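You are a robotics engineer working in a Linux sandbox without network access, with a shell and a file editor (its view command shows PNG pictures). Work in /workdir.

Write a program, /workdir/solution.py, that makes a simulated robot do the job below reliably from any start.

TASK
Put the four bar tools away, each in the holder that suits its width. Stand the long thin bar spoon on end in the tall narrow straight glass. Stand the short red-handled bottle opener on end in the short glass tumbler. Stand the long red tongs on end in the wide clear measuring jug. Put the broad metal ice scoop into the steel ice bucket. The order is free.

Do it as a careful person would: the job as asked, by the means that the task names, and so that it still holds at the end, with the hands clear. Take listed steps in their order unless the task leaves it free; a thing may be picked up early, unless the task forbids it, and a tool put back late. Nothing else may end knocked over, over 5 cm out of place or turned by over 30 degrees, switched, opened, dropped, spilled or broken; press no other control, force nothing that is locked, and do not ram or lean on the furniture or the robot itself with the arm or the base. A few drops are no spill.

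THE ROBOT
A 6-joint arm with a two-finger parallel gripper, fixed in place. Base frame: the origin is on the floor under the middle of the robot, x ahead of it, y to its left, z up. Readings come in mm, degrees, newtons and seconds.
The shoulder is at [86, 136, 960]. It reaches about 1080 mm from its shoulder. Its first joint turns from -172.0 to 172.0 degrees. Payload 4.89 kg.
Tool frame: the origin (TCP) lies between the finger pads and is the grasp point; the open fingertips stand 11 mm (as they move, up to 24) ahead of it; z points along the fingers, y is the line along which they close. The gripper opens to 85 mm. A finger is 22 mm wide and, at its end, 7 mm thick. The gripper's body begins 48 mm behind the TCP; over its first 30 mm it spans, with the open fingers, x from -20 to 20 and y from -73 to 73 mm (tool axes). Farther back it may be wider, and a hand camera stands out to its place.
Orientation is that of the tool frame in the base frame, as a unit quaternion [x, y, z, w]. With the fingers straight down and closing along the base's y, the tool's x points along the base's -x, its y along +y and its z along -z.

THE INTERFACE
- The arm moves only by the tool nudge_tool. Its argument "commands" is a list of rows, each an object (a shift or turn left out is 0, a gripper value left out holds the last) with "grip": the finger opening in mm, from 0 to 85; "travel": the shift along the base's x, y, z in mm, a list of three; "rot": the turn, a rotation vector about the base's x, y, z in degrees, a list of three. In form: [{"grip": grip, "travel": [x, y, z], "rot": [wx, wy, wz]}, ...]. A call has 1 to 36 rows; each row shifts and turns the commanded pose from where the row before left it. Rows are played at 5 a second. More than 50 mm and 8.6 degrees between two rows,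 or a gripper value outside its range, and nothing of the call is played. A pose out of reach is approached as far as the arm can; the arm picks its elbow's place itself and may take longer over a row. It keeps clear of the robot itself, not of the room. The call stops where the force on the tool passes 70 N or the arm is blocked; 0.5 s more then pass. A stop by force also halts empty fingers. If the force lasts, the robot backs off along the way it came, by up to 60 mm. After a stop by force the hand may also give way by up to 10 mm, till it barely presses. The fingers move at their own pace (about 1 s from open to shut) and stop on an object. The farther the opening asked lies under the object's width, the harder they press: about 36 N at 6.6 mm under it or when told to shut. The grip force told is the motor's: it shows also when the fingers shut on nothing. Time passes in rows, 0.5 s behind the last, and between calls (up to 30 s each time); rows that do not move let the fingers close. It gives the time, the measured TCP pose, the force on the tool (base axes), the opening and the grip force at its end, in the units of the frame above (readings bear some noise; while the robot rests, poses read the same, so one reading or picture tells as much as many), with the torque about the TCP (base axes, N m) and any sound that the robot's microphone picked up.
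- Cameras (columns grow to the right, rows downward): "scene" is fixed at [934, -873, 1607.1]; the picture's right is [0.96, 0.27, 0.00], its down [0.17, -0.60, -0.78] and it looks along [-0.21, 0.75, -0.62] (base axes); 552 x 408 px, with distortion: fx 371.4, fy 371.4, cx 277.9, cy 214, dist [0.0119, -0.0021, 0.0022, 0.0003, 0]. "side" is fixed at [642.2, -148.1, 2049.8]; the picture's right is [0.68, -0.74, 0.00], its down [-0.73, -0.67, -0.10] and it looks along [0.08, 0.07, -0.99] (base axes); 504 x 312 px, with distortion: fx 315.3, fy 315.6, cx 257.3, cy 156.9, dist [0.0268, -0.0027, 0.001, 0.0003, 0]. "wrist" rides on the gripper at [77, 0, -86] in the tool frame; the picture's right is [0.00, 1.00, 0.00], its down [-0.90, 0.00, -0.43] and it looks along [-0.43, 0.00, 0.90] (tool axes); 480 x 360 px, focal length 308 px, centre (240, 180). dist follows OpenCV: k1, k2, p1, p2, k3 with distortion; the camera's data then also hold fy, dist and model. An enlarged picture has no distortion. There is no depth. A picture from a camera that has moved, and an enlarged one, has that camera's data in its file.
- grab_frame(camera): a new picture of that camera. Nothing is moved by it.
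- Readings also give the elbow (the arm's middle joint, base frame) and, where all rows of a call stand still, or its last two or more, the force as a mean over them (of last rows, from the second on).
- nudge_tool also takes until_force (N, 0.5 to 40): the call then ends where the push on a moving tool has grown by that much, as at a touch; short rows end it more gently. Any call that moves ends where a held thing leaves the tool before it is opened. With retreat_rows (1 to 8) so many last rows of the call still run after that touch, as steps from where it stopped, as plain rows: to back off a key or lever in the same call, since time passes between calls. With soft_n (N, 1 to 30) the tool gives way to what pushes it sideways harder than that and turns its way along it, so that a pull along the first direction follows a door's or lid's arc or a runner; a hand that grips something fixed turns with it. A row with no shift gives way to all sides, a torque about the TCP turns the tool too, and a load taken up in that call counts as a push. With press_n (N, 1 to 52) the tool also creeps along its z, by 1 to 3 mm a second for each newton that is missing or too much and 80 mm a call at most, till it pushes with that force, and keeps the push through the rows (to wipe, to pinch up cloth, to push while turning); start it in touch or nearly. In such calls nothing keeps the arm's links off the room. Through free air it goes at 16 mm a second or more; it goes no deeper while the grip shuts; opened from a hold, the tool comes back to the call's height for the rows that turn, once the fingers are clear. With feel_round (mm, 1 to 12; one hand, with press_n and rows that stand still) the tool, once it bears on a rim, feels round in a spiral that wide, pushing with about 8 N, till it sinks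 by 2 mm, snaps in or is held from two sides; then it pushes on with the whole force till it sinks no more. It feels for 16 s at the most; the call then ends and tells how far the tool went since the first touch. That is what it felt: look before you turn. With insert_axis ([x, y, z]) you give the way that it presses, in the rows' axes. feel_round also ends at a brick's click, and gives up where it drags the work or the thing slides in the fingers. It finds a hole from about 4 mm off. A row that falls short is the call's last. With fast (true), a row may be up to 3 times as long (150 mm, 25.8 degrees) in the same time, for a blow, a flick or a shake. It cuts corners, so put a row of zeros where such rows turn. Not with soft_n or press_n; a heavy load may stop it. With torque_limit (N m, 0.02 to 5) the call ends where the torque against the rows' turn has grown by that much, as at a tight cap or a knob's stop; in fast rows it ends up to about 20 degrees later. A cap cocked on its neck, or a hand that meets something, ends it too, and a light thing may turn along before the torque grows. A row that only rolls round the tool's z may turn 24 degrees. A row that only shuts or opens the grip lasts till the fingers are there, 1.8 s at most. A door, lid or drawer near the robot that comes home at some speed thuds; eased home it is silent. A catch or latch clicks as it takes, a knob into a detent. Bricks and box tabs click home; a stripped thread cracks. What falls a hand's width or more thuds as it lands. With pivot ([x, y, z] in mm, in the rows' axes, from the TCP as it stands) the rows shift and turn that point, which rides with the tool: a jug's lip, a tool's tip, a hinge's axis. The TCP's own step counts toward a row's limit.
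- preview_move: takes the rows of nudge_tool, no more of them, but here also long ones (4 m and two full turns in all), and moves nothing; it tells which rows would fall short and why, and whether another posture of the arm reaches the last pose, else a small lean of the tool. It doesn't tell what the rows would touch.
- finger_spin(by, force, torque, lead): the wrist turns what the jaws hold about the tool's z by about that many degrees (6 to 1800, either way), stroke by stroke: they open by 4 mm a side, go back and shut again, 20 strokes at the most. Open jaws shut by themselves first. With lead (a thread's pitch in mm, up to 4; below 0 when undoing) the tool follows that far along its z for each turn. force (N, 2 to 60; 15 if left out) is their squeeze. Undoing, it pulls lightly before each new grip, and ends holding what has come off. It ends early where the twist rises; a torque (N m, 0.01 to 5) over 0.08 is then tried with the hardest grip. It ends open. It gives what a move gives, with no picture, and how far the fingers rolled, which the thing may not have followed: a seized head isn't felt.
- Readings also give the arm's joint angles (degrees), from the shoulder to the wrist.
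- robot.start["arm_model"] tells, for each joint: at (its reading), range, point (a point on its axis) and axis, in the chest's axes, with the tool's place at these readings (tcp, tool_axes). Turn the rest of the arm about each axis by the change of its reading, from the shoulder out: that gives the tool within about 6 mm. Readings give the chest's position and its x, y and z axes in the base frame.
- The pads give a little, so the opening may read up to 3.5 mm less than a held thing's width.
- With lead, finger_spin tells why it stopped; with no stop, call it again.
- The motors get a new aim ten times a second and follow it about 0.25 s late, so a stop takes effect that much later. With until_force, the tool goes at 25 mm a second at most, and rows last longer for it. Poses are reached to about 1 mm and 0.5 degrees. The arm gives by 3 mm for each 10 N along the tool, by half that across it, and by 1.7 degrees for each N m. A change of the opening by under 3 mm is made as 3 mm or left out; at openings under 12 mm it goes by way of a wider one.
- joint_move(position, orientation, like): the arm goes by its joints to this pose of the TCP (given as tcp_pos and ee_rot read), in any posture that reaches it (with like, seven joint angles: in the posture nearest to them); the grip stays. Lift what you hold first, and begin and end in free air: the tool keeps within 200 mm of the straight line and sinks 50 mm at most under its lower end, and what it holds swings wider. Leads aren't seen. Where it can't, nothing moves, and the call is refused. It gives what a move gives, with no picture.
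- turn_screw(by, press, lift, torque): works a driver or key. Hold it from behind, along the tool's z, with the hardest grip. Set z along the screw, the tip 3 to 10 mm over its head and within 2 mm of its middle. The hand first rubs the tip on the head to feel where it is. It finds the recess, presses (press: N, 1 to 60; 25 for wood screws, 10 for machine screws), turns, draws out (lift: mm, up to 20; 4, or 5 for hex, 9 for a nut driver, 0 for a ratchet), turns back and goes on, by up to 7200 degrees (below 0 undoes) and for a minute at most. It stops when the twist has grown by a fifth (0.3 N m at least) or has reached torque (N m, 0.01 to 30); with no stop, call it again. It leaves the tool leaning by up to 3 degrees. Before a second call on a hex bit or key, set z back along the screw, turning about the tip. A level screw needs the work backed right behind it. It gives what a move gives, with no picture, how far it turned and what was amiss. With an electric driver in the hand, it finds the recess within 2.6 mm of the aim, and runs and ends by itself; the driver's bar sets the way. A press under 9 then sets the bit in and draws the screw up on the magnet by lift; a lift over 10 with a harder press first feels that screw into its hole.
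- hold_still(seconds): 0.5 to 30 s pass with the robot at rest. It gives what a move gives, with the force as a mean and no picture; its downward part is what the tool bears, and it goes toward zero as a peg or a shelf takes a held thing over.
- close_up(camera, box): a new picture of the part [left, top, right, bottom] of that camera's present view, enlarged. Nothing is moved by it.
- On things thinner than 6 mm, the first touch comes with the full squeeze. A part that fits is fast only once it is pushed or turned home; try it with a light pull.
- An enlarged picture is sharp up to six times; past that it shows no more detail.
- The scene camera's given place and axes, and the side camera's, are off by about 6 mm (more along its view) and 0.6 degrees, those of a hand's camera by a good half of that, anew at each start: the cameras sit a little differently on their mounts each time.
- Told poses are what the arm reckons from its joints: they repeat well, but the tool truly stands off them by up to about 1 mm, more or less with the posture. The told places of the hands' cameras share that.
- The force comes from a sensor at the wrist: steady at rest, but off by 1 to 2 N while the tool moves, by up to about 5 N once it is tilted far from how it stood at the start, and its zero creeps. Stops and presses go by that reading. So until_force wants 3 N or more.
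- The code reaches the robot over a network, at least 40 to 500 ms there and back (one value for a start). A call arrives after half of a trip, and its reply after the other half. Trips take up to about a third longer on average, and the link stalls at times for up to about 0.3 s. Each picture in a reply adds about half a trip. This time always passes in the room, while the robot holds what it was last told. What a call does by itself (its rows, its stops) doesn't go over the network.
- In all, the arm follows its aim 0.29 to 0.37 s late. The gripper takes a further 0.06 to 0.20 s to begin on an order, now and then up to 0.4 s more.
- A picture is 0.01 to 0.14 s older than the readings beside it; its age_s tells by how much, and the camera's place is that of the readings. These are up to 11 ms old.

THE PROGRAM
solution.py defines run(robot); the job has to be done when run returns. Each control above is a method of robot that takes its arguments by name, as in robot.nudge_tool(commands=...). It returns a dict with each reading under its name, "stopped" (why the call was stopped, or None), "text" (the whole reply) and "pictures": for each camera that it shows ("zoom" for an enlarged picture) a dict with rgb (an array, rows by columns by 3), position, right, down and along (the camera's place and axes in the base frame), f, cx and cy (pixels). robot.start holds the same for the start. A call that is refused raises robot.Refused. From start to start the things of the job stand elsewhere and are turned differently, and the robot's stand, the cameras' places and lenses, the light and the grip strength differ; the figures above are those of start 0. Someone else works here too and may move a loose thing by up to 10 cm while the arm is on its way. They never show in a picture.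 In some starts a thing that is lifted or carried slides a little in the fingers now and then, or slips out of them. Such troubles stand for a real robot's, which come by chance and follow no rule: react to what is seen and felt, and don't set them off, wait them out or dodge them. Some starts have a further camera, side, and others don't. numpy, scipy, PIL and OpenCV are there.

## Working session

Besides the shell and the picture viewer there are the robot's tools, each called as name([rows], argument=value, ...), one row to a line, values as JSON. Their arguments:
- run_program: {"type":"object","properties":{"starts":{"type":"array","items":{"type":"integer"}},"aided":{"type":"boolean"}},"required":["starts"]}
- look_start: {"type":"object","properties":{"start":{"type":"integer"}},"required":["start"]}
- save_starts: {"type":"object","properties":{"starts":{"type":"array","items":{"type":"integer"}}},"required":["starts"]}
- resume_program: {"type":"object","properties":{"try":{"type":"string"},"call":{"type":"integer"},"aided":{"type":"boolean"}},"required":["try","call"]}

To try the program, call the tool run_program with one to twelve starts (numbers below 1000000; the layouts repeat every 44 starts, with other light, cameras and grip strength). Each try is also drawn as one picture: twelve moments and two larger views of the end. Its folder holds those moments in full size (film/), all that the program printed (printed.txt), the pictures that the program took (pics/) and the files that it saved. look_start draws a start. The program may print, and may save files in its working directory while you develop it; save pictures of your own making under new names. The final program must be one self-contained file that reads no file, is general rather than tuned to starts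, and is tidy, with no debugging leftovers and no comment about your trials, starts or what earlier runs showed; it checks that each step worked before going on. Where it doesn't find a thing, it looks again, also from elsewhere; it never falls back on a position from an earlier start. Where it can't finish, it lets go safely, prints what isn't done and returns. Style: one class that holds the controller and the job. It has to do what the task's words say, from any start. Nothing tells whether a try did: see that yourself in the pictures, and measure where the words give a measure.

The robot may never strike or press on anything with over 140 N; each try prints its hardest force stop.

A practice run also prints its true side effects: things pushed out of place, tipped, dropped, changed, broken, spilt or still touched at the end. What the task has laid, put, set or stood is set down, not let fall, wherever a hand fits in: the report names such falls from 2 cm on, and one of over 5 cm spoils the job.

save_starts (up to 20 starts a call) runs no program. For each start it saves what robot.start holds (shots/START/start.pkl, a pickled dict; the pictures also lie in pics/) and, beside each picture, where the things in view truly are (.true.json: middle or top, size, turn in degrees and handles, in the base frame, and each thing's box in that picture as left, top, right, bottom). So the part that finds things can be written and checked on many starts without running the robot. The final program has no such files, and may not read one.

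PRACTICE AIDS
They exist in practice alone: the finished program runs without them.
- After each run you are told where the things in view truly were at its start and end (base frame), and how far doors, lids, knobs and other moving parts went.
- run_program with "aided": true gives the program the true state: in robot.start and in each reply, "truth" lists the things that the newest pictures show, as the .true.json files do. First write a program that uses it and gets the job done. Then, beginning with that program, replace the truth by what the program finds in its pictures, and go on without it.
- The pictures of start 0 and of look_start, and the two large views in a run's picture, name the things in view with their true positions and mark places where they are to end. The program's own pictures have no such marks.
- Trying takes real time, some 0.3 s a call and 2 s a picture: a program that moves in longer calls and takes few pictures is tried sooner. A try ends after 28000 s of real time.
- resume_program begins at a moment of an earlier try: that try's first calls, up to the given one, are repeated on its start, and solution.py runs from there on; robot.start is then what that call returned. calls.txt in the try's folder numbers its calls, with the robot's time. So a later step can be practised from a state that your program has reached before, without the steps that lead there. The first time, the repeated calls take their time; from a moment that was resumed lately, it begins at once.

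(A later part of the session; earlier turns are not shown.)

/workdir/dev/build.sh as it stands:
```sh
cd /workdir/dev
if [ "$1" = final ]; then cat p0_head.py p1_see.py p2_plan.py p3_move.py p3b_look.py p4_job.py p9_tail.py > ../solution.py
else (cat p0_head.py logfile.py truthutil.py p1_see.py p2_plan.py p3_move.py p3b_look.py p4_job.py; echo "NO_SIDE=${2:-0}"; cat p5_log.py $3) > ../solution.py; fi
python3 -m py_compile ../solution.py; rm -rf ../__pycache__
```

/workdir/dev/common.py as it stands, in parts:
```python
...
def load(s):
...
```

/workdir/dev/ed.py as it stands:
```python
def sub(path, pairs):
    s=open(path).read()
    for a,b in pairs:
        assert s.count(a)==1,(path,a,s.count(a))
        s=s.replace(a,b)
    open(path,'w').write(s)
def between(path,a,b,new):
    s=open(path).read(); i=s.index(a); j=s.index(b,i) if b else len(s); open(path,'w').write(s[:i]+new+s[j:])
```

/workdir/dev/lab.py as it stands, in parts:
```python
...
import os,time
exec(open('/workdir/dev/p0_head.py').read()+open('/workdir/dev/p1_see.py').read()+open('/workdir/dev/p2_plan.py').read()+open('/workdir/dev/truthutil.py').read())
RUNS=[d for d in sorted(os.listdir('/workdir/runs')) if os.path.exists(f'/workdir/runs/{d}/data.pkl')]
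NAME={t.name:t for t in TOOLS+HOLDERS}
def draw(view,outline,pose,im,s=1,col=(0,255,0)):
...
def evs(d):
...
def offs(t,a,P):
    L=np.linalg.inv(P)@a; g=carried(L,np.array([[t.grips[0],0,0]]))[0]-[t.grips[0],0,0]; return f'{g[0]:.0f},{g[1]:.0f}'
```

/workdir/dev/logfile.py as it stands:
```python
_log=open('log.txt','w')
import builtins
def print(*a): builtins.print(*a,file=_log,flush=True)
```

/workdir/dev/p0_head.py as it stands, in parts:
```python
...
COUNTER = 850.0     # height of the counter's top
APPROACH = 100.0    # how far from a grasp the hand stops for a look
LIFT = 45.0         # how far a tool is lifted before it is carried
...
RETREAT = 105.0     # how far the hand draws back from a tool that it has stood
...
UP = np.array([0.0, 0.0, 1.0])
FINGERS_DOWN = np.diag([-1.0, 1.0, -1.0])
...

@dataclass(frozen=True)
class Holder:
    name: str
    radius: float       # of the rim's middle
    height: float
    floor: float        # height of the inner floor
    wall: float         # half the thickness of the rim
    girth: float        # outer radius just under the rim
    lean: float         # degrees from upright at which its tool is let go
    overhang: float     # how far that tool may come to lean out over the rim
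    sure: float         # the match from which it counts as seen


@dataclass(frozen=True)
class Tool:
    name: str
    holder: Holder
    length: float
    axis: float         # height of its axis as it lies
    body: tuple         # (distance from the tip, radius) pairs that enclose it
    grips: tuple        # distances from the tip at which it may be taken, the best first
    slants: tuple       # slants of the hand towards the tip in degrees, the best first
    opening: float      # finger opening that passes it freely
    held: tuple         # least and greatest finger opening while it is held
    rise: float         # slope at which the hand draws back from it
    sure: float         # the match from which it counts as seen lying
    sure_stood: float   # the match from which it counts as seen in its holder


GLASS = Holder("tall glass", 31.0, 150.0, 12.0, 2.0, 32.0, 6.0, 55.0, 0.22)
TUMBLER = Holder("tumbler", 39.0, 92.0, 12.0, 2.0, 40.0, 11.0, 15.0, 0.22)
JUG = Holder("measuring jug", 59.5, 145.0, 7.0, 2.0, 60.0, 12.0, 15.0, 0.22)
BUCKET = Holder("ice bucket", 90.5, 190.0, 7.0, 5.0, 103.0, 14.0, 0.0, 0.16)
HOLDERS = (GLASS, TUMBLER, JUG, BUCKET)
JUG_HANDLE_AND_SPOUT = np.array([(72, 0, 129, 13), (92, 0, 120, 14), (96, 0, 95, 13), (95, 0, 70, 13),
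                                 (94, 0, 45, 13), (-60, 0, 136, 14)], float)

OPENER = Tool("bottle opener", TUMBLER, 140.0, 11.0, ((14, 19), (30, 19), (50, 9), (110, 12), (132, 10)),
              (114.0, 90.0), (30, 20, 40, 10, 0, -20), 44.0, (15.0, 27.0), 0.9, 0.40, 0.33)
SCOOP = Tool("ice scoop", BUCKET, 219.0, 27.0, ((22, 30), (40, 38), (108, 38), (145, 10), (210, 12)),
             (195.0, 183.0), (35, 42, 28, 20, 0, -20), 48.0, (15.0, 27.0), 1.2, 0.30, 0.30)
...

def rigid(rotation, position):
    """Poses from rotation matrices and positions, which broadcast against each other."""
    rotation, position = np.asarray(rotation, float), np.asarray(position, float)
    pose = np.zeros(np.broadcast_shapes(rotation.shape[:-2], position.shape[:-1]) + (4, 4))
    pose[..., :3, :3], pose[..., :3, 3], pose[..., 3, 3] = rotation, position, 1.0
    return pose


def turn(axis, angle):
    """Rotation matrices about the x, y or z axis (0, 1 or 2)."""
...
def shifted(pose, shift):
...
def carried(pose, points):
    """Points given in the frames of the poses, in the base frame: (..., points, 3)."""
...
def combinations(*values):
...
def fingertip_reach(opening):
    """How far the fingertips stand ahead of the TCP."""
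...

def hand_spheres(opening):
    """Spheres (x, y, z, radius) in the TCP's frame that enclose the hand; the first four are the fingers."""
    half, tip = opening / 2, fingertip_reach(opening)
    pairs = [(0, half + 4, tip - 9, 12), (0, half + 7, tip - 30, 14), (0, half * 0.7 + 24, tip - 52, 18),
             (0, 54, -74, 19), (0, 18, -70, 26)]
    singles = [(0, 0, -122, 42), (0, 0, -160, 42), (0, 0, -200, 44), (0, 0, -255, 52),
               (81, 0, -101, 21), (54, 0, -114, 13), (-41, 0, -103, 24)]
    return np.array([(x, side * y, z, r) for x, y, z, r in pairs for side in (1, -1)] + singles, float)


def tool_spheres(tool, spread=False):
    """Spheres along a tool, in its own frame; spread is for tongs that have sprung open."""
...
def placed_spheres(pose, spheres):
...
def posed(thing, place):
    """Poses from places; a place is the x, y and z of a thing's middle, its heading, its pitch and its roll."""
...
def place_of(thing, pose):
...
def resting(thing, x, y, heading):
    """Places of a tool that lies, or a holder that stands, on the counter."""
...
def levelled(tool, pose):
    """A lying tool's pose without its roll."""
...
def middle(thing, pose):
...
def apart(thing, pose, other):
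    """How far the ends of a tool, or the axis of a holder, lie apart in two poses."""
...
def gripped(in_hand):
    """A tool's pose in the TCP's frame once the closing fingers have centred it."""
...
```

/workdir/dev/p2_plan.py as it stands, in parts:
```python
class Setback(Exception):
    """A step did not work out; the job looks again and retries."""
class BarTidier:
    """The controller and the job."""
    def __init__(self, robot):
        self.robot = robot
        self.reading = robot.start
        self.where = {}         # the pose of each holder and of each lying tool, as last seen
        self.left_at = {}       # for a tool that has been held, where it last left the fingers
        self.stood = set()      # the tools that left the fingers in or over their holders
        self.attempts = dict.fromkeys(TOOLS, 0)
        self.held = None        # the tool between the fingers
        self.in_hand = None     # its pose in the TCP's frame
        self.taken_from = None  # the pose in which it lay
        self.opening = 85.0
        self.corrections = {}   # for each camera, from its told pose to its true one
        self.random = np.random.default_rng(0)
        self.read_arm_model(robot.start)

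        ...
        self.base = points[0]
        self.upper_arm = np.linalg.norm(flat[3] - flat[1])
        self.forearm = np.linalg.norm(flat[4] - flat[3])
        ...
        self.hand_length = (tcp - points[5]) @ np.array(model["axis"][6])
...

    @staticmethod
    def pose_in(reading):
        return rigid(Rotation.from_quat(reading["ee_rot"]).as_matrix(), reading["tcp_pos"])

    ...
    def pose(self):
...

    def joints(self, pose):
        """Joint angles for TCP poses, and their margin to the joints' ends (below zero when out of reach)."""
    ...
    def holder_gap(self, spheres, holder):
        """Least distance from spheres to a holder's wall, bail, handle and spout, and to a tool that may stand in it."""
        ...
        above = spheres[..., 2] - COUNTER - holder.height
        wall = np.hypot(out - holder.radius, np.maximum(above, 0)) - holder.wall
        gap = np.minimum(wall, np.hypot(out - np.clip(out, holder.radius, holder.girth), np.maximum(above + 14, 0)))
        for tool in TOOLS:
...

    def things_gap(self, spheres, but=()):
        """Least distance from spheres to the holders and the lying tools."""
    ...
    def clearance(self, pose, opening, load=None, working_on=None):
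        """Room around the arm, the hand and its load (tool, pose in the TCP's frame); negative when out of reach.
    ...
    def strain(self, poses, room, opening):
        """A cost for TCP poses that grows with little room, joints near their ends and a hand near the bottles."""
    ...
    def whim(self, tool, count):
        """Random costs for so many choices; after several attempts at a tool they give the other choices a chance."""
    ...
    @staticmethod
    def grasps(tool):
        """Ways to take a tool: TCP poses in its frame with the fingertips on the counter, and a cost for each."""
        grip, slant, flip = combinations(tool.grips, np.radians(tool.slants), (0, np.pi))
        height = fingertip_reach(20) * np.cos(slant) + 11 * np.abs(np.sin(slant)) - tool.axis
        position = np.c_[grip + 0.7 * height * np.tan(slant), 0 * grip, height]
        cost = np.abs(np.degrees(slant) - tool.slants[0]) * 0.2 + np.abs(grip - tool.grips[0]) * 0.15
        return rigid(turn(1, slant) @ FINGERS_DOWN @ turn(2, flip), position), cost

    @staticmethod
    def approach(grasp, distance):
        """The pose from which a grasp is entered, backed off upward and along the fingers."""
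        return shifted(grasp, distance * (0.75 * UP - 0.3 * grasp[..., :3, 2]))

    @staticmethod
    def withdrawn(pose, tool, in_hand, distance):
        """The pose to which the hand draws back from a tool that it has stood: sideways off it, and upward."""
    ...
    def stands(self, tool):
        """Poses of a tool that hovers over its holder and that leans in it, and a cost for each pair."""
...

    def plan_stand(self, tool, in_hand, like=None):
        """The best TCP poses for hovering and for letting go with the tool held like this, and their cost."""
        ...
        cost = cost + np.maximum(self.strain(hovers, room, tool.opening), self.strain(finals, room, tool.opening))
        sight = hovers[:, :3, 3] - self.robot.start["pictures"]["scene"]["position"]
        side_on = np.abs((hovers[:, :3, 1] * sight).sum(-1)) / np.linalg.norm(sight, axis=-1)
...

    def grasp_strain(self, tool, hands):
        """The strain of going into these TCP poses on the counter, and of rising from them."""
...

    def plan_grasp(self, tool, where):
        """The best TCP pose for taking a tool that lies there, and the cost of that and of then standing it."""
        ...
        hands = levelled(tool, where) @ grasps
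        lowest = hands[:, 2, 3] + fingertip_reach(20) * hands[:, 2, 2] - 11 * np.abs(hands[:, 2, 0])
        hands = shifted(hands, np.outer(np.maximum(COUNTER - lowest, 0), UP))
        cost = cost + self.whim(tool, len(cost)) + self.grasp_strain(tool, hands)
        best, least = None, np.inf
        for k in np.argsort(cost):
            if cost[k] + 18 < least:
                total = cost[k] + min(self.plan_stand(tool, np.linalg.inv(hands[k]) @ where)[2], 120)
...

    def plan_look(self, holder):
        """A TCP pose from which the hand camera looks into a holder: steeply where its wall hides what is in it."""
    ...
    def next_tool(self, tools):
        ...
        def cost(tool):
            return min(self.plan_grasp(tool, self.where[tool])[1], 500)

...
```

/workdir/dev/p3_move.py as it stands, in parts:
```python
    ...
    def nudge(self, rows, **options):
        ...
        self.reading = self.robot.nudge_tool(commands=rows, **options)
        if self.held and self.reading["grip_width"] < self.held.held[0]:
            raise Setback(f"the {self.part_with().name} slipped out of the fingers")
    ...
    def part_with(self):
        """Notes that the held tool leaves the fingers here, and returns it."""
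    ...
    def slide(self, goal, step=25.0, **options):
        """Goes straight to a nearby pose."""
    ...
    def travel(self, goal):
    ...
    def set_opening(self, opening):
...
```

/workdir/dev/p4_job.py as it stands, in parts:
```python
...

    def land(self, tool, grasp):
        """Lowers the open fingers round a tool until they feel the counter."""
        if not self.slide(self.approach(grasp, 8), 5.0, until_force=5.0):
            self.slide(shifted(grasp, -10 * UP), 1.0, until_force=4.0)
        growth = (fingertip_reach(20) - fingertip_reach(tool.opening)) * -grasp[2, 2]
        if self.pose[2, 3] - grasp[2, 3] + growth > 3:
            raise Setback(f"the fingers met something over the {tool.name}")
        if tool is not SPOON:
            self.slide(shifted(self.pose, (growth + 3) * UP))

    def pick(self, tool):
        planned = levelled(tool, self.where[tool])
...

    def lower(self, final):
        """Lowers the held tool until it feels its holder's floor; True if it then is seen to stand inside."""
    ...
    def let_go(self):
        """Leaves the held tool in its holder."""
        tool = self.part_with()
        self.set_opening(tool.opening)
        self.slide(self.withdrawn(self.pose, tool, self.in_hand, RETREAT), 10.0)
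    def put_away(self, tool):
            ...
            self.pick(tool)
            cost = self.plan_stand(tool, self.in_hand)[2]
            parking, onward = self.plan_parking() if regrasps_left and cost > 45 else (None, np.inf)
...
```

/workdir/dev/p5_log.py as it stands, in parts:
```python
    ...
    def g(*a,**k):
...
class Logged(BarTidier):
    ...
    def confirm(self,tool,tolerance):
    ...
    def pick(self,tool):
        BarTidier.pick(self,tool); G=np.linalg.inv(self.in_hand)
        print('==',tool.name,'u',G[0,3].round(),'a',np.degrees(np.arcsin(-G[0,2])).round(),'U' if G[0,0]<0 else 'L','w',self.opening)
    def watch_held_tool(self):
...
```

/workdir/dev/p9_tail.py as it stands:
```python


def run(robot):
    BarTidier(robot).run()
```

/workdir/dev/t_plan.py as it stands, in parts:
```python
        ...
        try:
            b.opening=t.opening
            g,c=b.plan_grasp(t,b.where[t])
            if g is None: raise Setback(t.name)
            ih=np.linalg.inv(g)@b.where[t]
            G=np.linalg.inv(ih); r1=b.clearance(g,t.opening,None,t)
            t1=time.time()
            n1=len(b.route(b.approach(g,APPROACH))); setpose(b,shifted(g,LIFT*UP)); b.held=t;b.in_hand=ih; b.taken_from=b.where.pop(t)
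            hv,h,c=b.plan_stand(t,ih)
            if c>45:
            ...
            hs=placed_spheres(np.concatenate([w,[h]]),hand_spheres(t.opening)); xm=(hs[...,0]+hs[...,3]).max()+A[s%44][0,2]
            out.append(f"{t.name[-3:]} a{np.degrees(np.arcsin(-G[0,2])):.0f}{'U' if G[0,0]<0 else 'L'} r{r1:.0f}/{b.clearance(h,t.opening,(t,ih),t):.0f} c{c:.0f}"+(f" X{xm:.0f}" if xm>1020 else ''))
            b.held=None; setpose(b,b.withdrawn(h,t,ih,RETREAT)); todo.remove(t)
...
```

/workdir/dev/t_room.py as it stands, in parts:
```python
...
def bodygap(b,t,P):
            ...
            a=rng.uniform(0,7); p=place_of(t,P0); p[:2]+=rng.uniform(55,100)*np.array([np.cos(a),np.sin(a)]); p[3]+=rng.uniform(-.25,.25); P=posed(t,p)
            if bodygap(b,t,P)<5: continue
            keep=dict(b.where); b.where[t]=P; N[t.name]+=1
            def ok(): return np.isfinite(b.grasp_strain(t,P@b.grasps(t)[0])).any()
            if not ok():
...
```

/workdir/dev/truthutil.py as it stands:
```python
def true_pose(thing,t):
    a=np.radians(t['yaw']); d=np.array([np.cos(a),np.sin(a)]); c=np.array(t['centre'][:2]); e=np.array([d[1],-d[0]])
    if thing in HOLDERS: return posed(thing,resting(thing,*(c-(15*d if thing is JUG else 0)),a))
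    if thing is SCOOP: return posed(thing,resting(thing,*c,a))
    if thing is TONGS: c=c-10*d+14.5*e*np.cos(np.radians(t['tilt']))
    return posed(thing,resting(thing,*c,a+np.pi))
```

View /workdir/view/a.png

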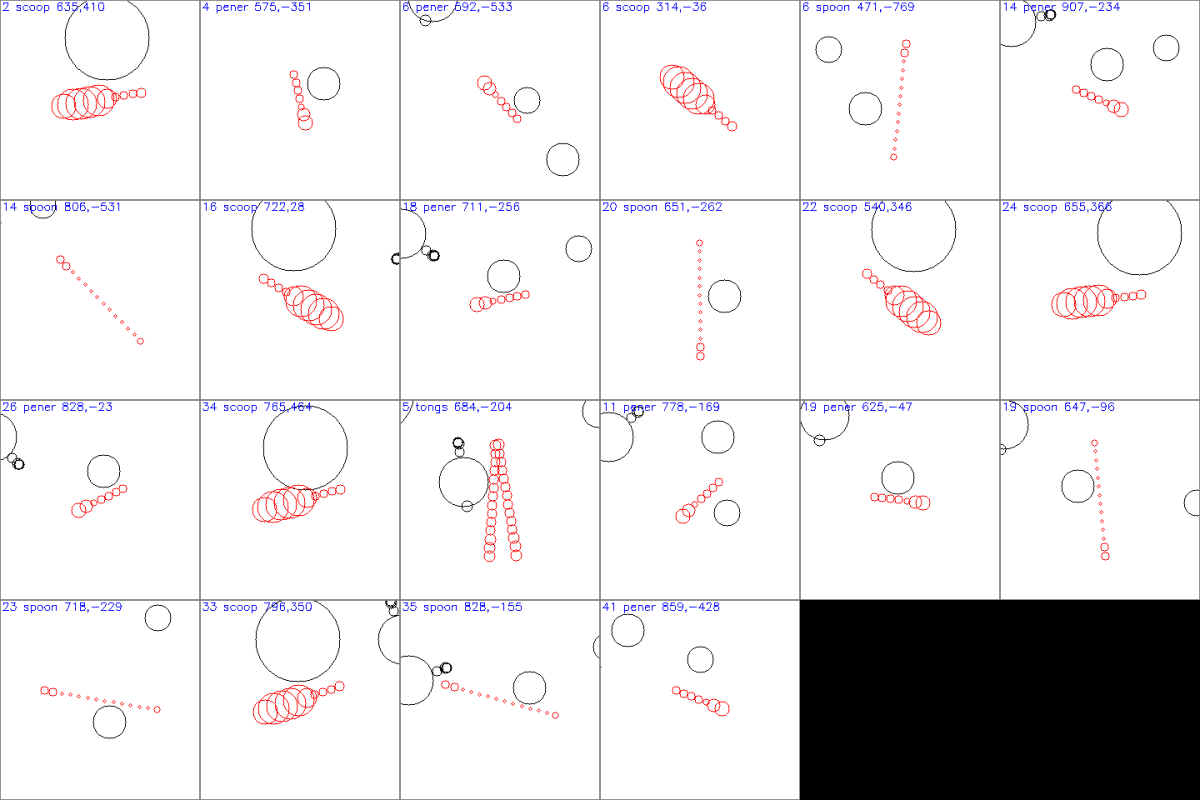

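```bash
cd /workdir/dev; python3 - <<'EOF'
from ed import *
between('p0_head.py','@dataclass(frozen=True)\nclass Holder','def rigid(','''@dataclass(frozen=True)
class Holder:
    name: str
    radius: float       # of the rim's middle
    height: float
    floor: float        # height of the inner floor
    wall: float         # half the thickness of the rim
    taper: float        # by how much the foot is narrower than the rim
    girth: float        # outer radius just under the rim
    lean: float         # degrees from upright at which its tool is let go
    overhang: float     # how far that tool may come to lean out over the rim
    sure: float         # the match from which it counts as seen


@dataclass(frozen=True)
class Tool:
    name: str
    holder: Holder
    length: float
    axis: float         # height of its axis as it lies
    body: tuple         # (distance from the tip, radius) pairs that enclose it
    grips: tuple        # distances from the tip at which it may be taken, the best first
    slants: tuple       # slants of the hand towards the tip in degrees, the best first
    spares: tuple       # for cramped places: more grips, more slants, and the most degrees the hand may lean aside
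    opening: float      # finger opening that passes it freely
    held: tuple         # least and greatest finger opening while it is held
    rise: float         # slope at which the hand draws back from it
    sure: float         # the match from which it counts as seen lying
    sure_stood: float   # the match from which it counts as seen in its holder


GLASS = Holder("tall glass", radius=31, height=150, floor=12, wall=2, taper=1, girth=32, lean=6, overhang=55, sure=0.22)
TUMBLER = Holder("tumbler", radius=39, height=92, floor=12, wall=2, taper=3, girth=40, lean=11, overhang=15, sure=0.22)
JUG = Holder("jug", radius=59.5, height=145, floor=7, wall=2, taper=8, girth=60, lean=12, overhang=15, sure=0.22)
BUCKET = Holder("bucket", radius=90.5, height=190, floor=7, wall=5, taper=13, girth=103, lean=14, overhang=0, sure=0.16)
HOLDERS = (GLASS, TUMBLER, JUG, BUCKET)
JUG_HANDLE_AND_SPOUT = np.array([(72, 0, 129, 13), (92, 0, 120, 14), (96, 0, 95, 13), (95, 0, 70, 13),
                                 (94, 0, 45, 13), (-60, 0, 136, 14)], float)

OPENER = Tool("bottle opener", TUMBLER, length=140, axis=11, body=((14, 19), (30, 19), (50, 9), (110, 12), (132, 10)),
              grips=(114, 90), slants=(30, 20, 40, 10, 0, -20), spares=((68, 126), (-35,), 21),
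              opening=44, held=(14, 27), rise=0.9, sure=0.40, sure_stood=0.33)
SCOOP = Tool("ice scoop", BUCKET, length=219, axis=27, body=((22, 30), (40, 38), (108, 38), (145, 10), (210, 12)),
             grips=(195, 183), slants=(35, 42, 28, 20, 0, -20), spares=((163, 206), (-35,), 36),
             opening=48, held=(12, 27), rise=1.2, sure=0.30, sure_stood=0.30)
TONGS = Tool("tongs", JUG, length=288, axis=15, body=((10, 15), (60, 14), (240, 12), (276, 15)),
             grips=(168, 190, 215, 140), slants=(20, 10, 30, 0, 40, -20), spares=((235,), (-35,), 15),
             opening=70, held=(7, 27), rise=0.3, sure=0.36, sure_stood=0.26)
SPOON = Tool("bar spoon", GLASS, length=290, axis=3, body=((10, 11), (30, 12), (45, 4), (270, 4), (283, 8)),
             grips=(225, 240, 205, 170, 130, 90), slants=(0,), spares=((60, 258), (-24, -12, 12, 24), 12),
             opening=30, held=(1.5, 8), rise=0.3, sure=0.30, sure_stood=0.22)
TOOLS = (OPENER, SCOOP, TONGS, SPOON)


''')
sub('p0_head.py',[('''def hand_spheres(opening):''','''def fingertip_depth(rotation, opening):
    """How far the lowest corner of the fingertips lies under the TCP."""
    x, y, z = np.moveaxis(rotation[..., 2, :3], -1, 0)
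    return 11 * np.abs(x) + (opening / 2 + 7) * np.abs(y) - fingertip_reach(opening) * z


def hand_spheres(opening):''')])
sub('p2_plan.py',[
('''        wall = np.hypot(out - holder.radius, np.maximum(above, 0)) - holder.wall
''','''        radius = holder.radius + holder.taper * np.minimum(above, 0) / holder.height
        wall = np.hypot(out - radius, np.maximum(above, 0)) - holder.wall
'''),
('''        lowest = hands[:, 2, 3] + fingertip_reach(20) * hands[:, 2, 2] - 11 * np.abs(hands[:, 2, 0])
        hands = shifted(hands, np.outer(np.maximum(COUNTER - lowest, 0), UP))
''','''        hands = shifted(hands, np.outer(np.maximum(COUNTER + fingertip_depth(hands, 20) - hands[:, 2, 3], 0), UP))
'''),
("        for k in np.argsort(cost):\n","        for k in np.argsort(cost)[:48]:\n"),
])
between('p2_plan.py','''        """Ways to take a tool''','''    @staticmethod
    def approach''','''        """Ways to take a tool: TCP poses in its frame with the fingertips on the counter, and a cost for each."""
        grips, slants, most = tool.spares
        lean, grip, slant, flip = combinations(most * np.array([0, 1, -1, 2, -2, 3, -3]) / 3, tool.grips + grips,
                                               tool.slants + slants, (0, np.pi))
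        spare = np.isin(grip, grips) | np.isin(slant, slants) | (lean != 0)
        cost = 0.2 * np.abs(slant - slant[0]) + 0.15 * np.abs(grip - grip[0]) + 100 * spare + 30 * np.abs(lean) / most
        lean, slant = np.radians(lean), np.radians(slant)
        rotation = turn(0, lean) @ turn(1, slant) @ FINGERS_DOWN @ turn(2, flip)
        height = fingertip_depth(rotation, 20) - tool.axis
        return rigid(rotation, np.c_[grip + 0.7 * height * np.tan(slant), -height * np.tan(lean), height]), cost

''')
EOF
sed -i 's/^NAME={t.name:t for t in TOOLS+HOLDERS}/NAME={t.name:t for t in TOOLS+HOLDERS}/' lab.py
sed -i 's/Holder("jug", /Holder("measuring jug", /; s/Holder("bucket", /Holder("ice bucket", /' p0_head.py
time sh two.sh t_room.py; python3 t.py
```

```text
{'bottle opener': '2/1115', 'ice scoop': '12/1239', 'tongs': '0/1255', 'bar spoon': '4/1287'}
{'bottle opener': '0/1044', 'ice scoop': '0/1222', 'tongs': '0/1209', 'bar spoon': '0/1262'}
Counter({(16, 'scoop'): 6, (14, 'spoon'): 4, (34, 'scoop'): 4, (24, 'scoop'): 2, (18, 'pener'): 1, (26, 'pener'): 1})
real	3m23.828s
user	6m0.755s
sys	0m34.610s
```

View /workdir/view/a.png

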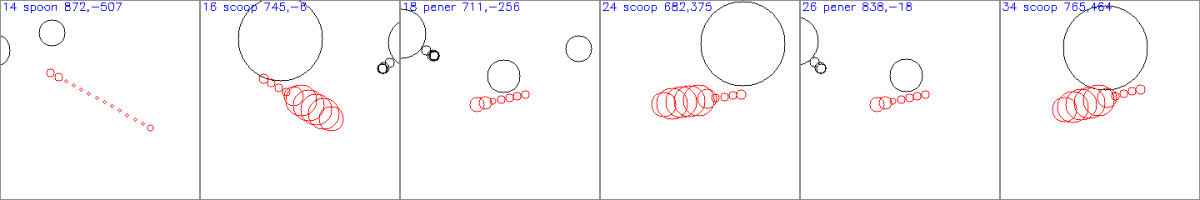

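```bash
cd /workdir/dev; python3 - <<'EOF'
from ed import *
sub('p2_plan.py',[('''        """The pose from which a grasp is entered, backed off upward and along the fingers."""
        return shifted(grasp, distance * (0.75 * UP - 0.3 * grasp[..., :3, 2]))
''','''        """The pose from which a grasp is entered: backed off upward and along the fingers, but to neither side."""
        up = UP - grasp[..., :3, 1] * grasp[..., 2:3, 1]
        return shifted(grasp, distance * (0.75 * up - 0.3 * grasp[..., :3, 2]))
''')])
between('p4_job.py','    def land(self','    def pick(self','''    def land(self, tool, grasp):
        """Lowers the open fingers round a tool until they feel the counter, then gives them room to close."""
        touch = shifted(grasp, (fingertip_depth(grasp, tool.opening) - fingertip_depth(grasp, 20)) * UP)
        if not self.slide(self.approach(touch, 10), 5.0, until_force=5.0):
            self.slide(shifted(touch, -8 * UP), 1.0, until_force=4.0)
        if self.pose[2, 3] - touch[2, 3] > 3:
            raise Setback(f"the fingers met something over the {tool.name}")
        if tool is not SPOON:
            self.slide(shifted(self.pose, (grasp[2, 3] - touch[2, 3] + 3) * UP))

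''')
EOF
cat > t.py <<'EOF'
from lab import *
class _R: pass
def desc(t,G):
    return f"u{G[0,3]:.0f} slant{np.degrees(np.arcsin(-G[0,2])):.0f} lean{np.degrees(np.arcsin(G[2,1])):.0f}"
r=_R(); r.start=load(24)[0]; b=BarTidier(r)
e=evs('014_start24')[-1]; b.where={NAME[k]:v for k,v in e['where'].items()}
t0=time.time(); g,c=b.plan_grasp(SCOOP,b.where[SCOOP]); print(time.time()-t0,c, g is not None and desc(SCOOP,np.linalg.inv(levelled(SCOOP,b.where[SCOOP]))@g))
print(b.grasp_strain(SCOOP,g[None]))
bad=pickle.load(open('/tmp/bad0.pkl','rb'))
for s,n,P in bad:
    d,T=load(s); r.start=d; b=BarTidier(r); b.where={t:true_pose(t,T[t.name]) for t in HOLDERS}; t=NAME[n]; b.where[t]=P
    print(s,n[-5:],round(b.plan_grasp(t,P)[1],0),end='; ')
EOF
python3 t.py
```

```text
0.02151942253112793 inf FalseTraceback (most recent call last):
  File "/workdir/dev/t.py", line 8, in <module>
    print(b.grasp_strain(SCOOP,g[None]))
                               ~^^^^^^
TypeError: 'NoneType' object is not subscriptable
```

```bash
cd /workdir/dev; cat > t.py <<'EOF'
from lab import *
class _R: pass
def desc(t,G):
    return f"u{G[0,3]:.0f} slant{np.degrees(np.arcsin(-G[0,2])):.0f} lean{np.degrees(np.arcsin(G[2,1])):.0f}"
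r=_R(); r.start=load(24)[0]; b=BarTidier(r); t=SCOOP
e=evs('014_start24')[-1]; b.where={NAME[k]:v for k,v in e['where'].items()}
P=levelled(t,b.where[t]); print(np.linalg.norm(carried(P,np.array([[0,0,0],[129,0,0],[163,0,0],[219.,0,0]]))[:,:2]-b.where[BUCKET][:2,3],axis=1))
G,_=b.grasps(t); H=P@G
way=np.array([b.approach(H,d) for d in (0,40,100)]+[shifted(H,LIFT*UP)]); room=b.clearance(way,t.opening,None,t)
for k in np.argsort(-room.min(0))[:6]:
    sp=placed_spheres(way[:,k],hand_spheres(t.opening)); g=b.holder_gap(sp[...,None,:],BUCKET)
    print(desc(t,G[k]),room[:,k].round(),g.argmin(1),g.min(1).round(),b.joints(way[:,k])[1].round(2))
print(hand_spheres(48).round())
EOF
python3 t.py
```

```text
[269.44521401 153.88438758 127.78371318  96.22863344]
u163 slant-0 lean36 [-5.  8. 32. -5.] [0 0 0 0] [-5.  8. 32. -5.] [0.85 0.8  0.75 0.87]
u163 slant-0 lean-36 [-5.  8. 32. -5.] [1 1 1 1] [-5.  8. 32. -5.] [0.85 0.8  0.75 0.87]
u162 slant-20 lean36 [-7. 10. 37. -7.] [0 0 0 0] [-7. 10. 37. -7.] [0.68 0.67 0.66 0.68]
u162 slant-20 lean-36 [-7. 10. 37. -7.] [1 1 1 1] [-7. 10. 37. -7.] [0.68 0.67 0.66 0.68]
u161 slant-35 lean36 [-8. 10. 39. -8.] [0 0 0 0] [-8. 10. 39. -8.] [0.42 0.41 0.4  0.42]
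u161 slant-35 lean-36 [-8. 10. 39. -8.] [1 1 1 1] [-8. 10. 39. -8.] [0.42 0.41 0.4  0.42]
[[   0.   28.   12.   12.]
 [   0.  -28.   12.   12.]
 [   0.   31.   -9.   14.]
 [   0.  -31.   -9.   14.]
 [   0.   41.  -31.   18.]
 [   0.  -41.  -31.   18.]
 [   0.   54.  -74.   19.]
 [   0.  -54.  -74.   19.]
 [   0.   18.  -70.   26.]
 [   0.  -18.  -70.   26.]
 [   0.    0. -122.   42.]
 [   0.    0. -160.   42.]
 [   0.    0. -200.   44.]
 [   0.    0. -255.   52.]
 [  81.    0. -101.   21.]
 [  54.    0. -114.   13.]
 [ -41.    0. -103.   24.]]
```

```bash
cd /workdir/dev; python3 - <<'EOF'
from ed import *
between('p0_head.py','@dataclass(frozen=True)\nclass Tool','GLASS = Holder','''@dataclass(frozen=True)
class Grip:
    """A family of ways to take a tool."""
    places: tuple       # distances from the tip, the best first
    slants: tuple       # slants of the hand towards the tip in degrees, the best first
    opening: float      # finger opening that passes the tool there
    held: tuple         # least and greatest finger opening while it is held there
    lean: float = 0     # how many degrees the hand may lean to either side
    cost: float = 0     # above zero for grips that are meant for cramped places only


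@dataclass(frozen=True)
class Tool:
    name: str
    holder: Holder
    length: float
    axis: float         # height of its axis as it lies
    body: tuple         # (distance from the tip, radius) pairs that enclose it
    rise: float         # slope at which the hand draws back from it
    sure: float         # the match from which it counts as seen lying
    sure_stood: float   # the match from which it counts as seen in its holder
    grips: tuple


''')
between('p0_head.py','OPENER = Tool(','TOOLS = (','''OPENER = Tool("bottle opener", TUMBLER, length=140, axis=11, body=((14, 19), (30, 19), (50, 9), (110, 12), (132, 10)),
              rise=0.9, sure=0.40, sure_stood=0.33,
              grips=(Grip((114, 90), (30, 20, 40, 10, 0, -20), 44, (15, 27)),
                     Grip((114, 90, 126, 68), (20, 40, 0, -20, -35), 36, (13, 27), lean=21, cost=90),
                     Grip((20,), (0, -20, 20), 54, (28, 42), cost=120)))
SCOOP = Tool("ice scoop", BUCKET, length=219, axis=27, body=((22, 30), (40, 38), (108, 38), (145, 10), (210, 12)),
             rise=1.2, sure=0.30, sure_stood=0.30,
             grips=(Grip((195, 183), (35, 42, 28, 20, 0, -20), 48, (15, 27)),
                    Grip((195, 180, 206, 163), (35, 20, 0, -20, -35), 38, (12, 27), lean=36, cost=90),
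                    Grip((95, 75, 55), (0, -20, 20), 85, (62, 80), cost=120)))
TONGS = Tool("tongs", JUG, length=288, axis=15, body=((10, 15), (60, 14), (240, 12), (276, 15)),
             rise=0.3, sure=0.36, sure_stood=0.26,
             grips=(Grip((168, 190, 215, 140), (20, 10, 30, 0, 40, -20), 70, (7, 27)),
                    Grip((215, 235), (20, 40, 0, -20, -35), 46, (7, 27), lean=18, cost=90)))
SPOON = Tool("bar spoon", GLASS, length=290, axis=3, body=((10, 11), (30, 12), (45, 4), (270, 4), (283, 8)),
             rise=0.3, sure=0.30, sure_stood=0.22,
             grips=(Grip((225, 240, 205, 170, 130, 90), (0,), 30, (1.5, 8)),
                    Grip((225, 258, 170, 110, 60), (0, 12, -12, 24, -24), 20, (1.5, 8), lean=12, cost=90)))
''')
between('p2_plan.py','''    def grasps(tool):''','''    @staticmethod
    def approach''','''    def grasps(tool, grip):
        """Ways to take a tool: TCP poses in its frame with the fingertips on the counter, and a cost for each."""
        leans = np.unique(np.linspace(-grip.lean, grip.lean, 7))
        place, slant, lean, flip = combinations(grip.places, grip.slants, leans, (0, np.pi))
        cost = grip.cost + 0.15 * np.abs(place - place[0]) + 0.2 * np.abs(slant - slant[0]) + np.abs(lean)
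        slant, lean = np.radians(slant), np.radians(lean)
        rotation = turn(0, lean) @ turn(1, slant) @ FINGERS_DOWN @ turn(2, flip)
        height = fingertip_depth(rotation, np.mean(grip.held)) - tool.axis
        return rigid(rotation, np.c_[place + 0.7 * height * np.tan(slant), -height * np.tan(lean), height]), cost

''')
between('p2_plan.py','''    def plan_stand(self''','''        sight = hovers''','''    def plan_stand(self, tool, grip, in_hand, like=None):
        """The best TCP poses for hovering and for letting go with the tool held like this, and their cost."""
        hovers, finals, cost = self.stands(tool)
        hovers, finals = hovers @ np.linalg.inv(in_hand), finals @ np.linalg.inv(in_hand)
        keep = np.minimum(self.joints(hovers)[1], self.joints(finals)[1]) > 0
        if not keep.any():
            return None, None, np.inf
        hovers, finals, cost = hovers[keep], finals[keep], cost[keep]
        going_in = hovers, (hovers + finals) / 2, shifted(finals, -3 * UP)
        going_off = [self.withdrawn(finals, tool, in_hand, share * RETREAT) for share in (0.25, 0.6, 1)]
        room = np.min([self.clearance(poses, grip.opening, (tool, in_hand), tool) for poses in going_in]
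                      + [self.clearance(poses, grip.opening, None, tool) for poses in going_off], 0)
        cost = cost + np.maximum(self.strain(hovers, room, grip.opening), self.strain(finals, room, grip.opening))
''')
between('p2_plan.py','''    def grasp_strain(self''','''    def plan_look(self''','''    def grasp_strain(self, tool, grip, hands):
        """The strain of going into these TCP poses on the counter, and of rising from them."""
        way = [self.approach(hands, distance) for distance in (0, 40, APPROACH)] + [shifted(hands, LIFT * UP)]
        return self.strain(hands, self.clearance(np.array(way), grip.opening, None, tool).min(0), grip.opening)

    def plan_grasp(self, tool, where):
        """The best grip and TCP pose for taking a tool that lies there, and the cost of that and of standing it."""
        best = None, None, np.inf
        for grip in tool.grips:
            grasps, cost = self.grasps(tool, grip)
            hands = levelled(tool, where) @ grasps
            sunk = COUNTER + fingertip_depth(hands, np.mean(grip.held)) - hands[:, 2, 3]
            hands = shifted(hands, np.outer(np.maximum(sunk, 0), UP))
            cost = cost + self.whim(tool, len(cost)) + self.grasp_strain(tool, grip, hands)
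            for k in np.argsort(cost)[:48]:
                if cost[k] + 18 < best[2]:
                    total = cost[k] + min(self.plan_stand(tool, grip, np.linalg.inv(hands[k]) @ where)[2], 100)
                    if total < best[2]:
                        best = grip, hands[k], total
        return best

    def plan_parking(self):
        """A TCP pose that lays the held tool on a free spot among the things, and the cost of going on from there."""
        tool, usual = self.held, self.held.grips[0]
        spots = np.array([middle(thing, where)[:2] for thing, where in [*self.where.items(), (tool, self.taken_from)]])
        x, y = (self.random.dirichlet(np.r_[np.full(len(spots) - 1, 0.25), 1.5], 600) @ spots).T
        flat = posed(tool, resting(tool, x, y, self.random.uniform(-np.pi, np.pi, len(x))))
        wheres = flat @ np.linalg.inv(levelled(tool, self.taken_from)) @ self.taken_from
        hands = wheres @ np.linalg.inv(self.in_hand)
        room = self.things_gap(placed_spheres(wheres, tool_spheres(tool, True)))
        cost = np.where(room > 20, self.grasp_strain(tool, self.grip, hands) + 300 / np.clip(room, 20, 60), np.inf)
        onward = np.min([self.grasp_strain(tool, usual, flat @ grasp) for grasp in self.grasps(tool, usual)[0][:2]], 0)
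        best = np.argsort(cost + np.minimum(onward, 100))[:4]
        onward = [self.plan_grasp(tool, wheres[k])[2] if np.isfinite(cost[k]) else np.inf for k in best]
        k = best[np.argmin(cost[best] + np.minimum(onward, 500))]
        return (hands[k] if np.isfinite(cost[k]) else None), min(onward)

''')
sub('p2_plan.py',[("self.plan_grasp(tool, self.where[tool])[1], 500)","self.plan_grasp(tool, self.where[tool])[2], 500)"),
('''        self.in_hand = None     #''','''        self.grip = None        # the grip that it is held by
        self.in_hand = None     #''')])
sub('p3_move.py',[("self.held.held[0]","self.grip.held[0]")])
between('p4_job.py','    def land(self','    def lower(self','''    def land(self, tool, grip, grasp):
        """Lowers the open fingers round a tool until they feel the counter, then gives them room to close."""
        growth = fingertip_depth(grasp, np.mean(grip.held)) - fingertip_depth(grasp, grip.opening)
        touch = shifted(grasp, -growth * UP)
        if not self.slide(self.approach(touch, 10), 5.0, until_force=5.0):
            self.slide(shifted(touch, -8 * UP), 1.0, until_force=4.0)
        if self.pose[2, 3] - touch[2, 3] > 3:
            raise Setback(f"the fingers met something over the {tool.name}")
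        if tool is not SPOON:
            self.slide(shifted(self.pose, (growth + (0 if grip.lean else 3)) * UP))

    def pick(self, tool):
        planned = levelled(tool, self.where[tool])
        grip, grasp, _ = self.plan_grasp(tool, self.where[tool])
        if grasp is None:
            raise Setback(f"there is no room to take the {tool.name}")
        self.set_opening(grip.opening)
        self.travel(self.approach(grasp, APPROACH))
        self.confirm(tool, 10)
        self.land(tool, grip, levelled(tool, self.where[tool]) @ np.linalg.inv(planned) @ grasp)
        self.confirm(tool, 5)
        self.set_opening(0.0)
        self.opening = self.reading["grip_width"]
        if not grip.held[0] <= self.opening <= grip.held[1]:
            self.set_opening(grip.opening)
            raise Setback(f"the fingers missed the {tool.name}")
        self.held, self.grip, self.taken_from = tool, grip, self.where.pop(tool)
        self.in_hand = gripped(np.linalg.inv(self.pose) @ self.taken_from)
        self.stood.discard(tool)
        self.slide(shifted(self.pose, LIFT * UP), 10.0)

    def lay_down(self, hand):
        """Lays the held tool on the counter with the TCP at about this pose."""
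        self.travel(shifted(hand, LIFT * UP))
        self.slide(shifted(hand, -15 * UP), 2.0, until_force=3.0)
        spreading = fingertip_depth(hand, self.grip.opening) - fingertip_depth(hand, self.opening)
        self.slide(shifted(self.pose, (max(spreading, 0) + 1) * UP))
        self.where[self.part_with()] = hand @ self.in_hand
        self.set_opening(self.grip.opening)
        self.slide(self.approach(self.pose, APPROACH), 10.0)

    def line_up(self):
        """Brings the held tool's tip over the middle of its holder, by sight; returns the TCP's pose for letting go."""
        hover, final, cost = self.plan_stand(self.held, self.grip, self.in_hand)
        for tolerance in (6, 12, 16, 16):
            if cost == np.inf:
                break
            self.travel(hover)
            self.in_hand = self.watch_held_tool()
            hover, final, cost = self.plan_stand(self.held, self.grip, self.in_hand, hover)
            if cost < np.inf and apart(self.held, self.pose @ self.in_hand, hover @ self.in_hand) < tolerance:
                self.slide(hover, 10.0)
                return final
        raise Setback(f"the {self.held.name} cannot be lined up with the {self.held.holder.name}")

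''')
sub('p4_job.py',[('''        tool = self.part_with()
        self.set_opening(tool.opening)''','''        tool = self.part_with()
        self.set_opening(self.grip.opening)'''),("self.plan_stand(tool, self.in_hand)[2]","self.plan_stand(tool, self.grip, self.in_hand)[2]")])
sub('lab.py',[("np.array([[t.grips[0],0,0]]))[0]-[t.grips[0],0,0]","np.array([[t.grips[0].places[0],0,0]]))[0]-[t.grips[0].places[0],0,0]")])
sub('t_room.py',[("return np.isfinite(b.grasp_strain(t,P@b.grasps(t)[0])).any()","return any(np.isfinite(b.grasp_strain(t,g,P@b.grasps(t,g)[0])).any() for g in t.grips)"),("bodygap(b,t,P)<5","bodygap(b,t,P)<0")])
sub('t_plan.py',[("b.opening=t.opening\n            g,c=b.plan_grasp(t,b.where[t])","gr,g,c=b.plan_grasp(t,b.where[t]); b.opening=gr.opening; b.grip=gr"),("b.clearance(g,t.opening,None,t)","b.clearance(g,gr.opening,None,t)"),("b.plan_stand(t,ih)","b.plan_stand(t,gr,ih)"),("hand_spheres(t.opening)","hand_spheres(gr.opening)"),("b.clearance(h,t.opening","b.clearance(h,gr.opening"),("{t.name[-3:]} a","{t.name[-3:]}{'*'*t.grips.index(gr)} a")])
sub('p5_log.py',[("'U' if G[0,0]<0 else 'L','w',self.opening)","'U' if G[0,0]<0 else 'L','lean',np.degrees(np.arcsin(self.pose[2,1])).round(),'family',tool.grips.index(self.grip),'w',self.opening)")])
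EOF
grep -n 'tool\.opening\|\.slants\|tool\.held' p[0-4]*.py; time sh two.sh t_room.py; cat > t.py <<'EOF'
from lab import *
class _R: pass
def desc(t,G):
    return f"u{G[0,3]:.0f} slant{np.degrees(np.arcsin(-G[0,2])):.0f} lean{np.degrees(np.arcsin(G[2,1])):.0f}"
r=_R(); r.start=load(24)[0]; b=BarTidier(r)
e=evs('014_start24')[-1]; b.where={NAME[k]:v for k,v in e['where'].items()}
t0=time.time(); gr,g,c=b.plan_grasp(SCOOP,b.where[SCOOP]); print(time.time()-t0,c, g is not None and desc(SCOOP,np.linalg.inv(levelled(SCOOP,b.where[SCOOP]))@g))
for s,n,P in pickle.load(open('/tmp/bad0.pkl','rb'))+pickle.load(open('/tmp/bad1.pkl','rb')): print(s,n,place_of(NAME[n],P)[:4].round(1))
EOF
python3 t.py
```

```text
p2_plan.py:156:        place, slant, lean, flip = combinations(grip.places, grip.slants, leans, (0, np.pi))
{'bottle opener': '0/1158', 'ice scoop': '3/1252', 'tongs': '0/1262', 'bar spoon': '2/1298'}
{'bottle opener': '0/1076', 'ice scoop': '0/1239', 'tongs': '2/1228', 'bar spoon': '0/1267'}
0.2632627487182617 235.4662472723115 u75 slant-0 lean0
14 bar spoon [ 867.5 -517.3  853.    -2.1]
14 bar spoon [ 909.4 -450.6  853.    -2. ]
34 ice scoop [765.1 463.8 877.   -1.3]
34 ice scoop [777.2 512.3 877.   -1.4]
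34 ice scoop [770.7 525.  877.   -1.4]
5 tongs [ 6.708e+02 -1.929e+02  8.650e+02 -1.000e-01]
5 tongs [ 6.836e+02 -2.042e+02  8.650e+02  1.000e-01]
real	0m20.225s
user	0m36.123s
sys	0m0.475s
```

```bash
cd /workdir/dev; cat > x_force.py <<'EOF'

class Forced(Logged):
    def __init__(s,robot):
        Logged.__init__(s,robot); s.picked=set(); s.force=False
        T={t['name']:t for t in robot.start['truth']}; s.mode={ -370:0 }.get(0, int(T['tongs']['centre'][0])%2); print('# 0 mode',s.mode)
    def grasps(s,tool,grip):
        G,c=BarTidier.grasps(tool,grip)
        if s.force:
            k=tool.grips.index(grip); lean=np.abs(np.degrees(np.arcsin(G[:,2,1]))); slant=np.abs(np.degrees(np.arcsin(G[:,0,2])))
            if s.mode==0 or tool is TONGS: ok=(k==1)&(lean>grip.lean-1)
            elif tool is SPOON: ok=(k==1)&(slant>20)
            else: ok=np.full(len(c),k==2)
            c=np.where(ok,c-grip.cost,c+400)
        return G,c
    def pick(s,tool):
        s.force=tool not in s.picked and s.attempts[tool]<3
        try: Logged.pick(s,tool); s.picked.add(tool)
        finally: s.force=False
def run(robot): Forced(robot).run()
EOF
sh build.sh dev 0 x_force.py; python3 -c "
from common import load
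print([(s,int(load(s)[1]['tongs']['centre'][0])%2) for s in range(31,44)])"
```

```text
[(31, 1), (32, 1), (33, 1), (34, 0), (35, 0), (36, 0), (37, 1), (38, 0), (39, 0), (40, 1), (41, 0), (42, 1), (43, 0)]
```

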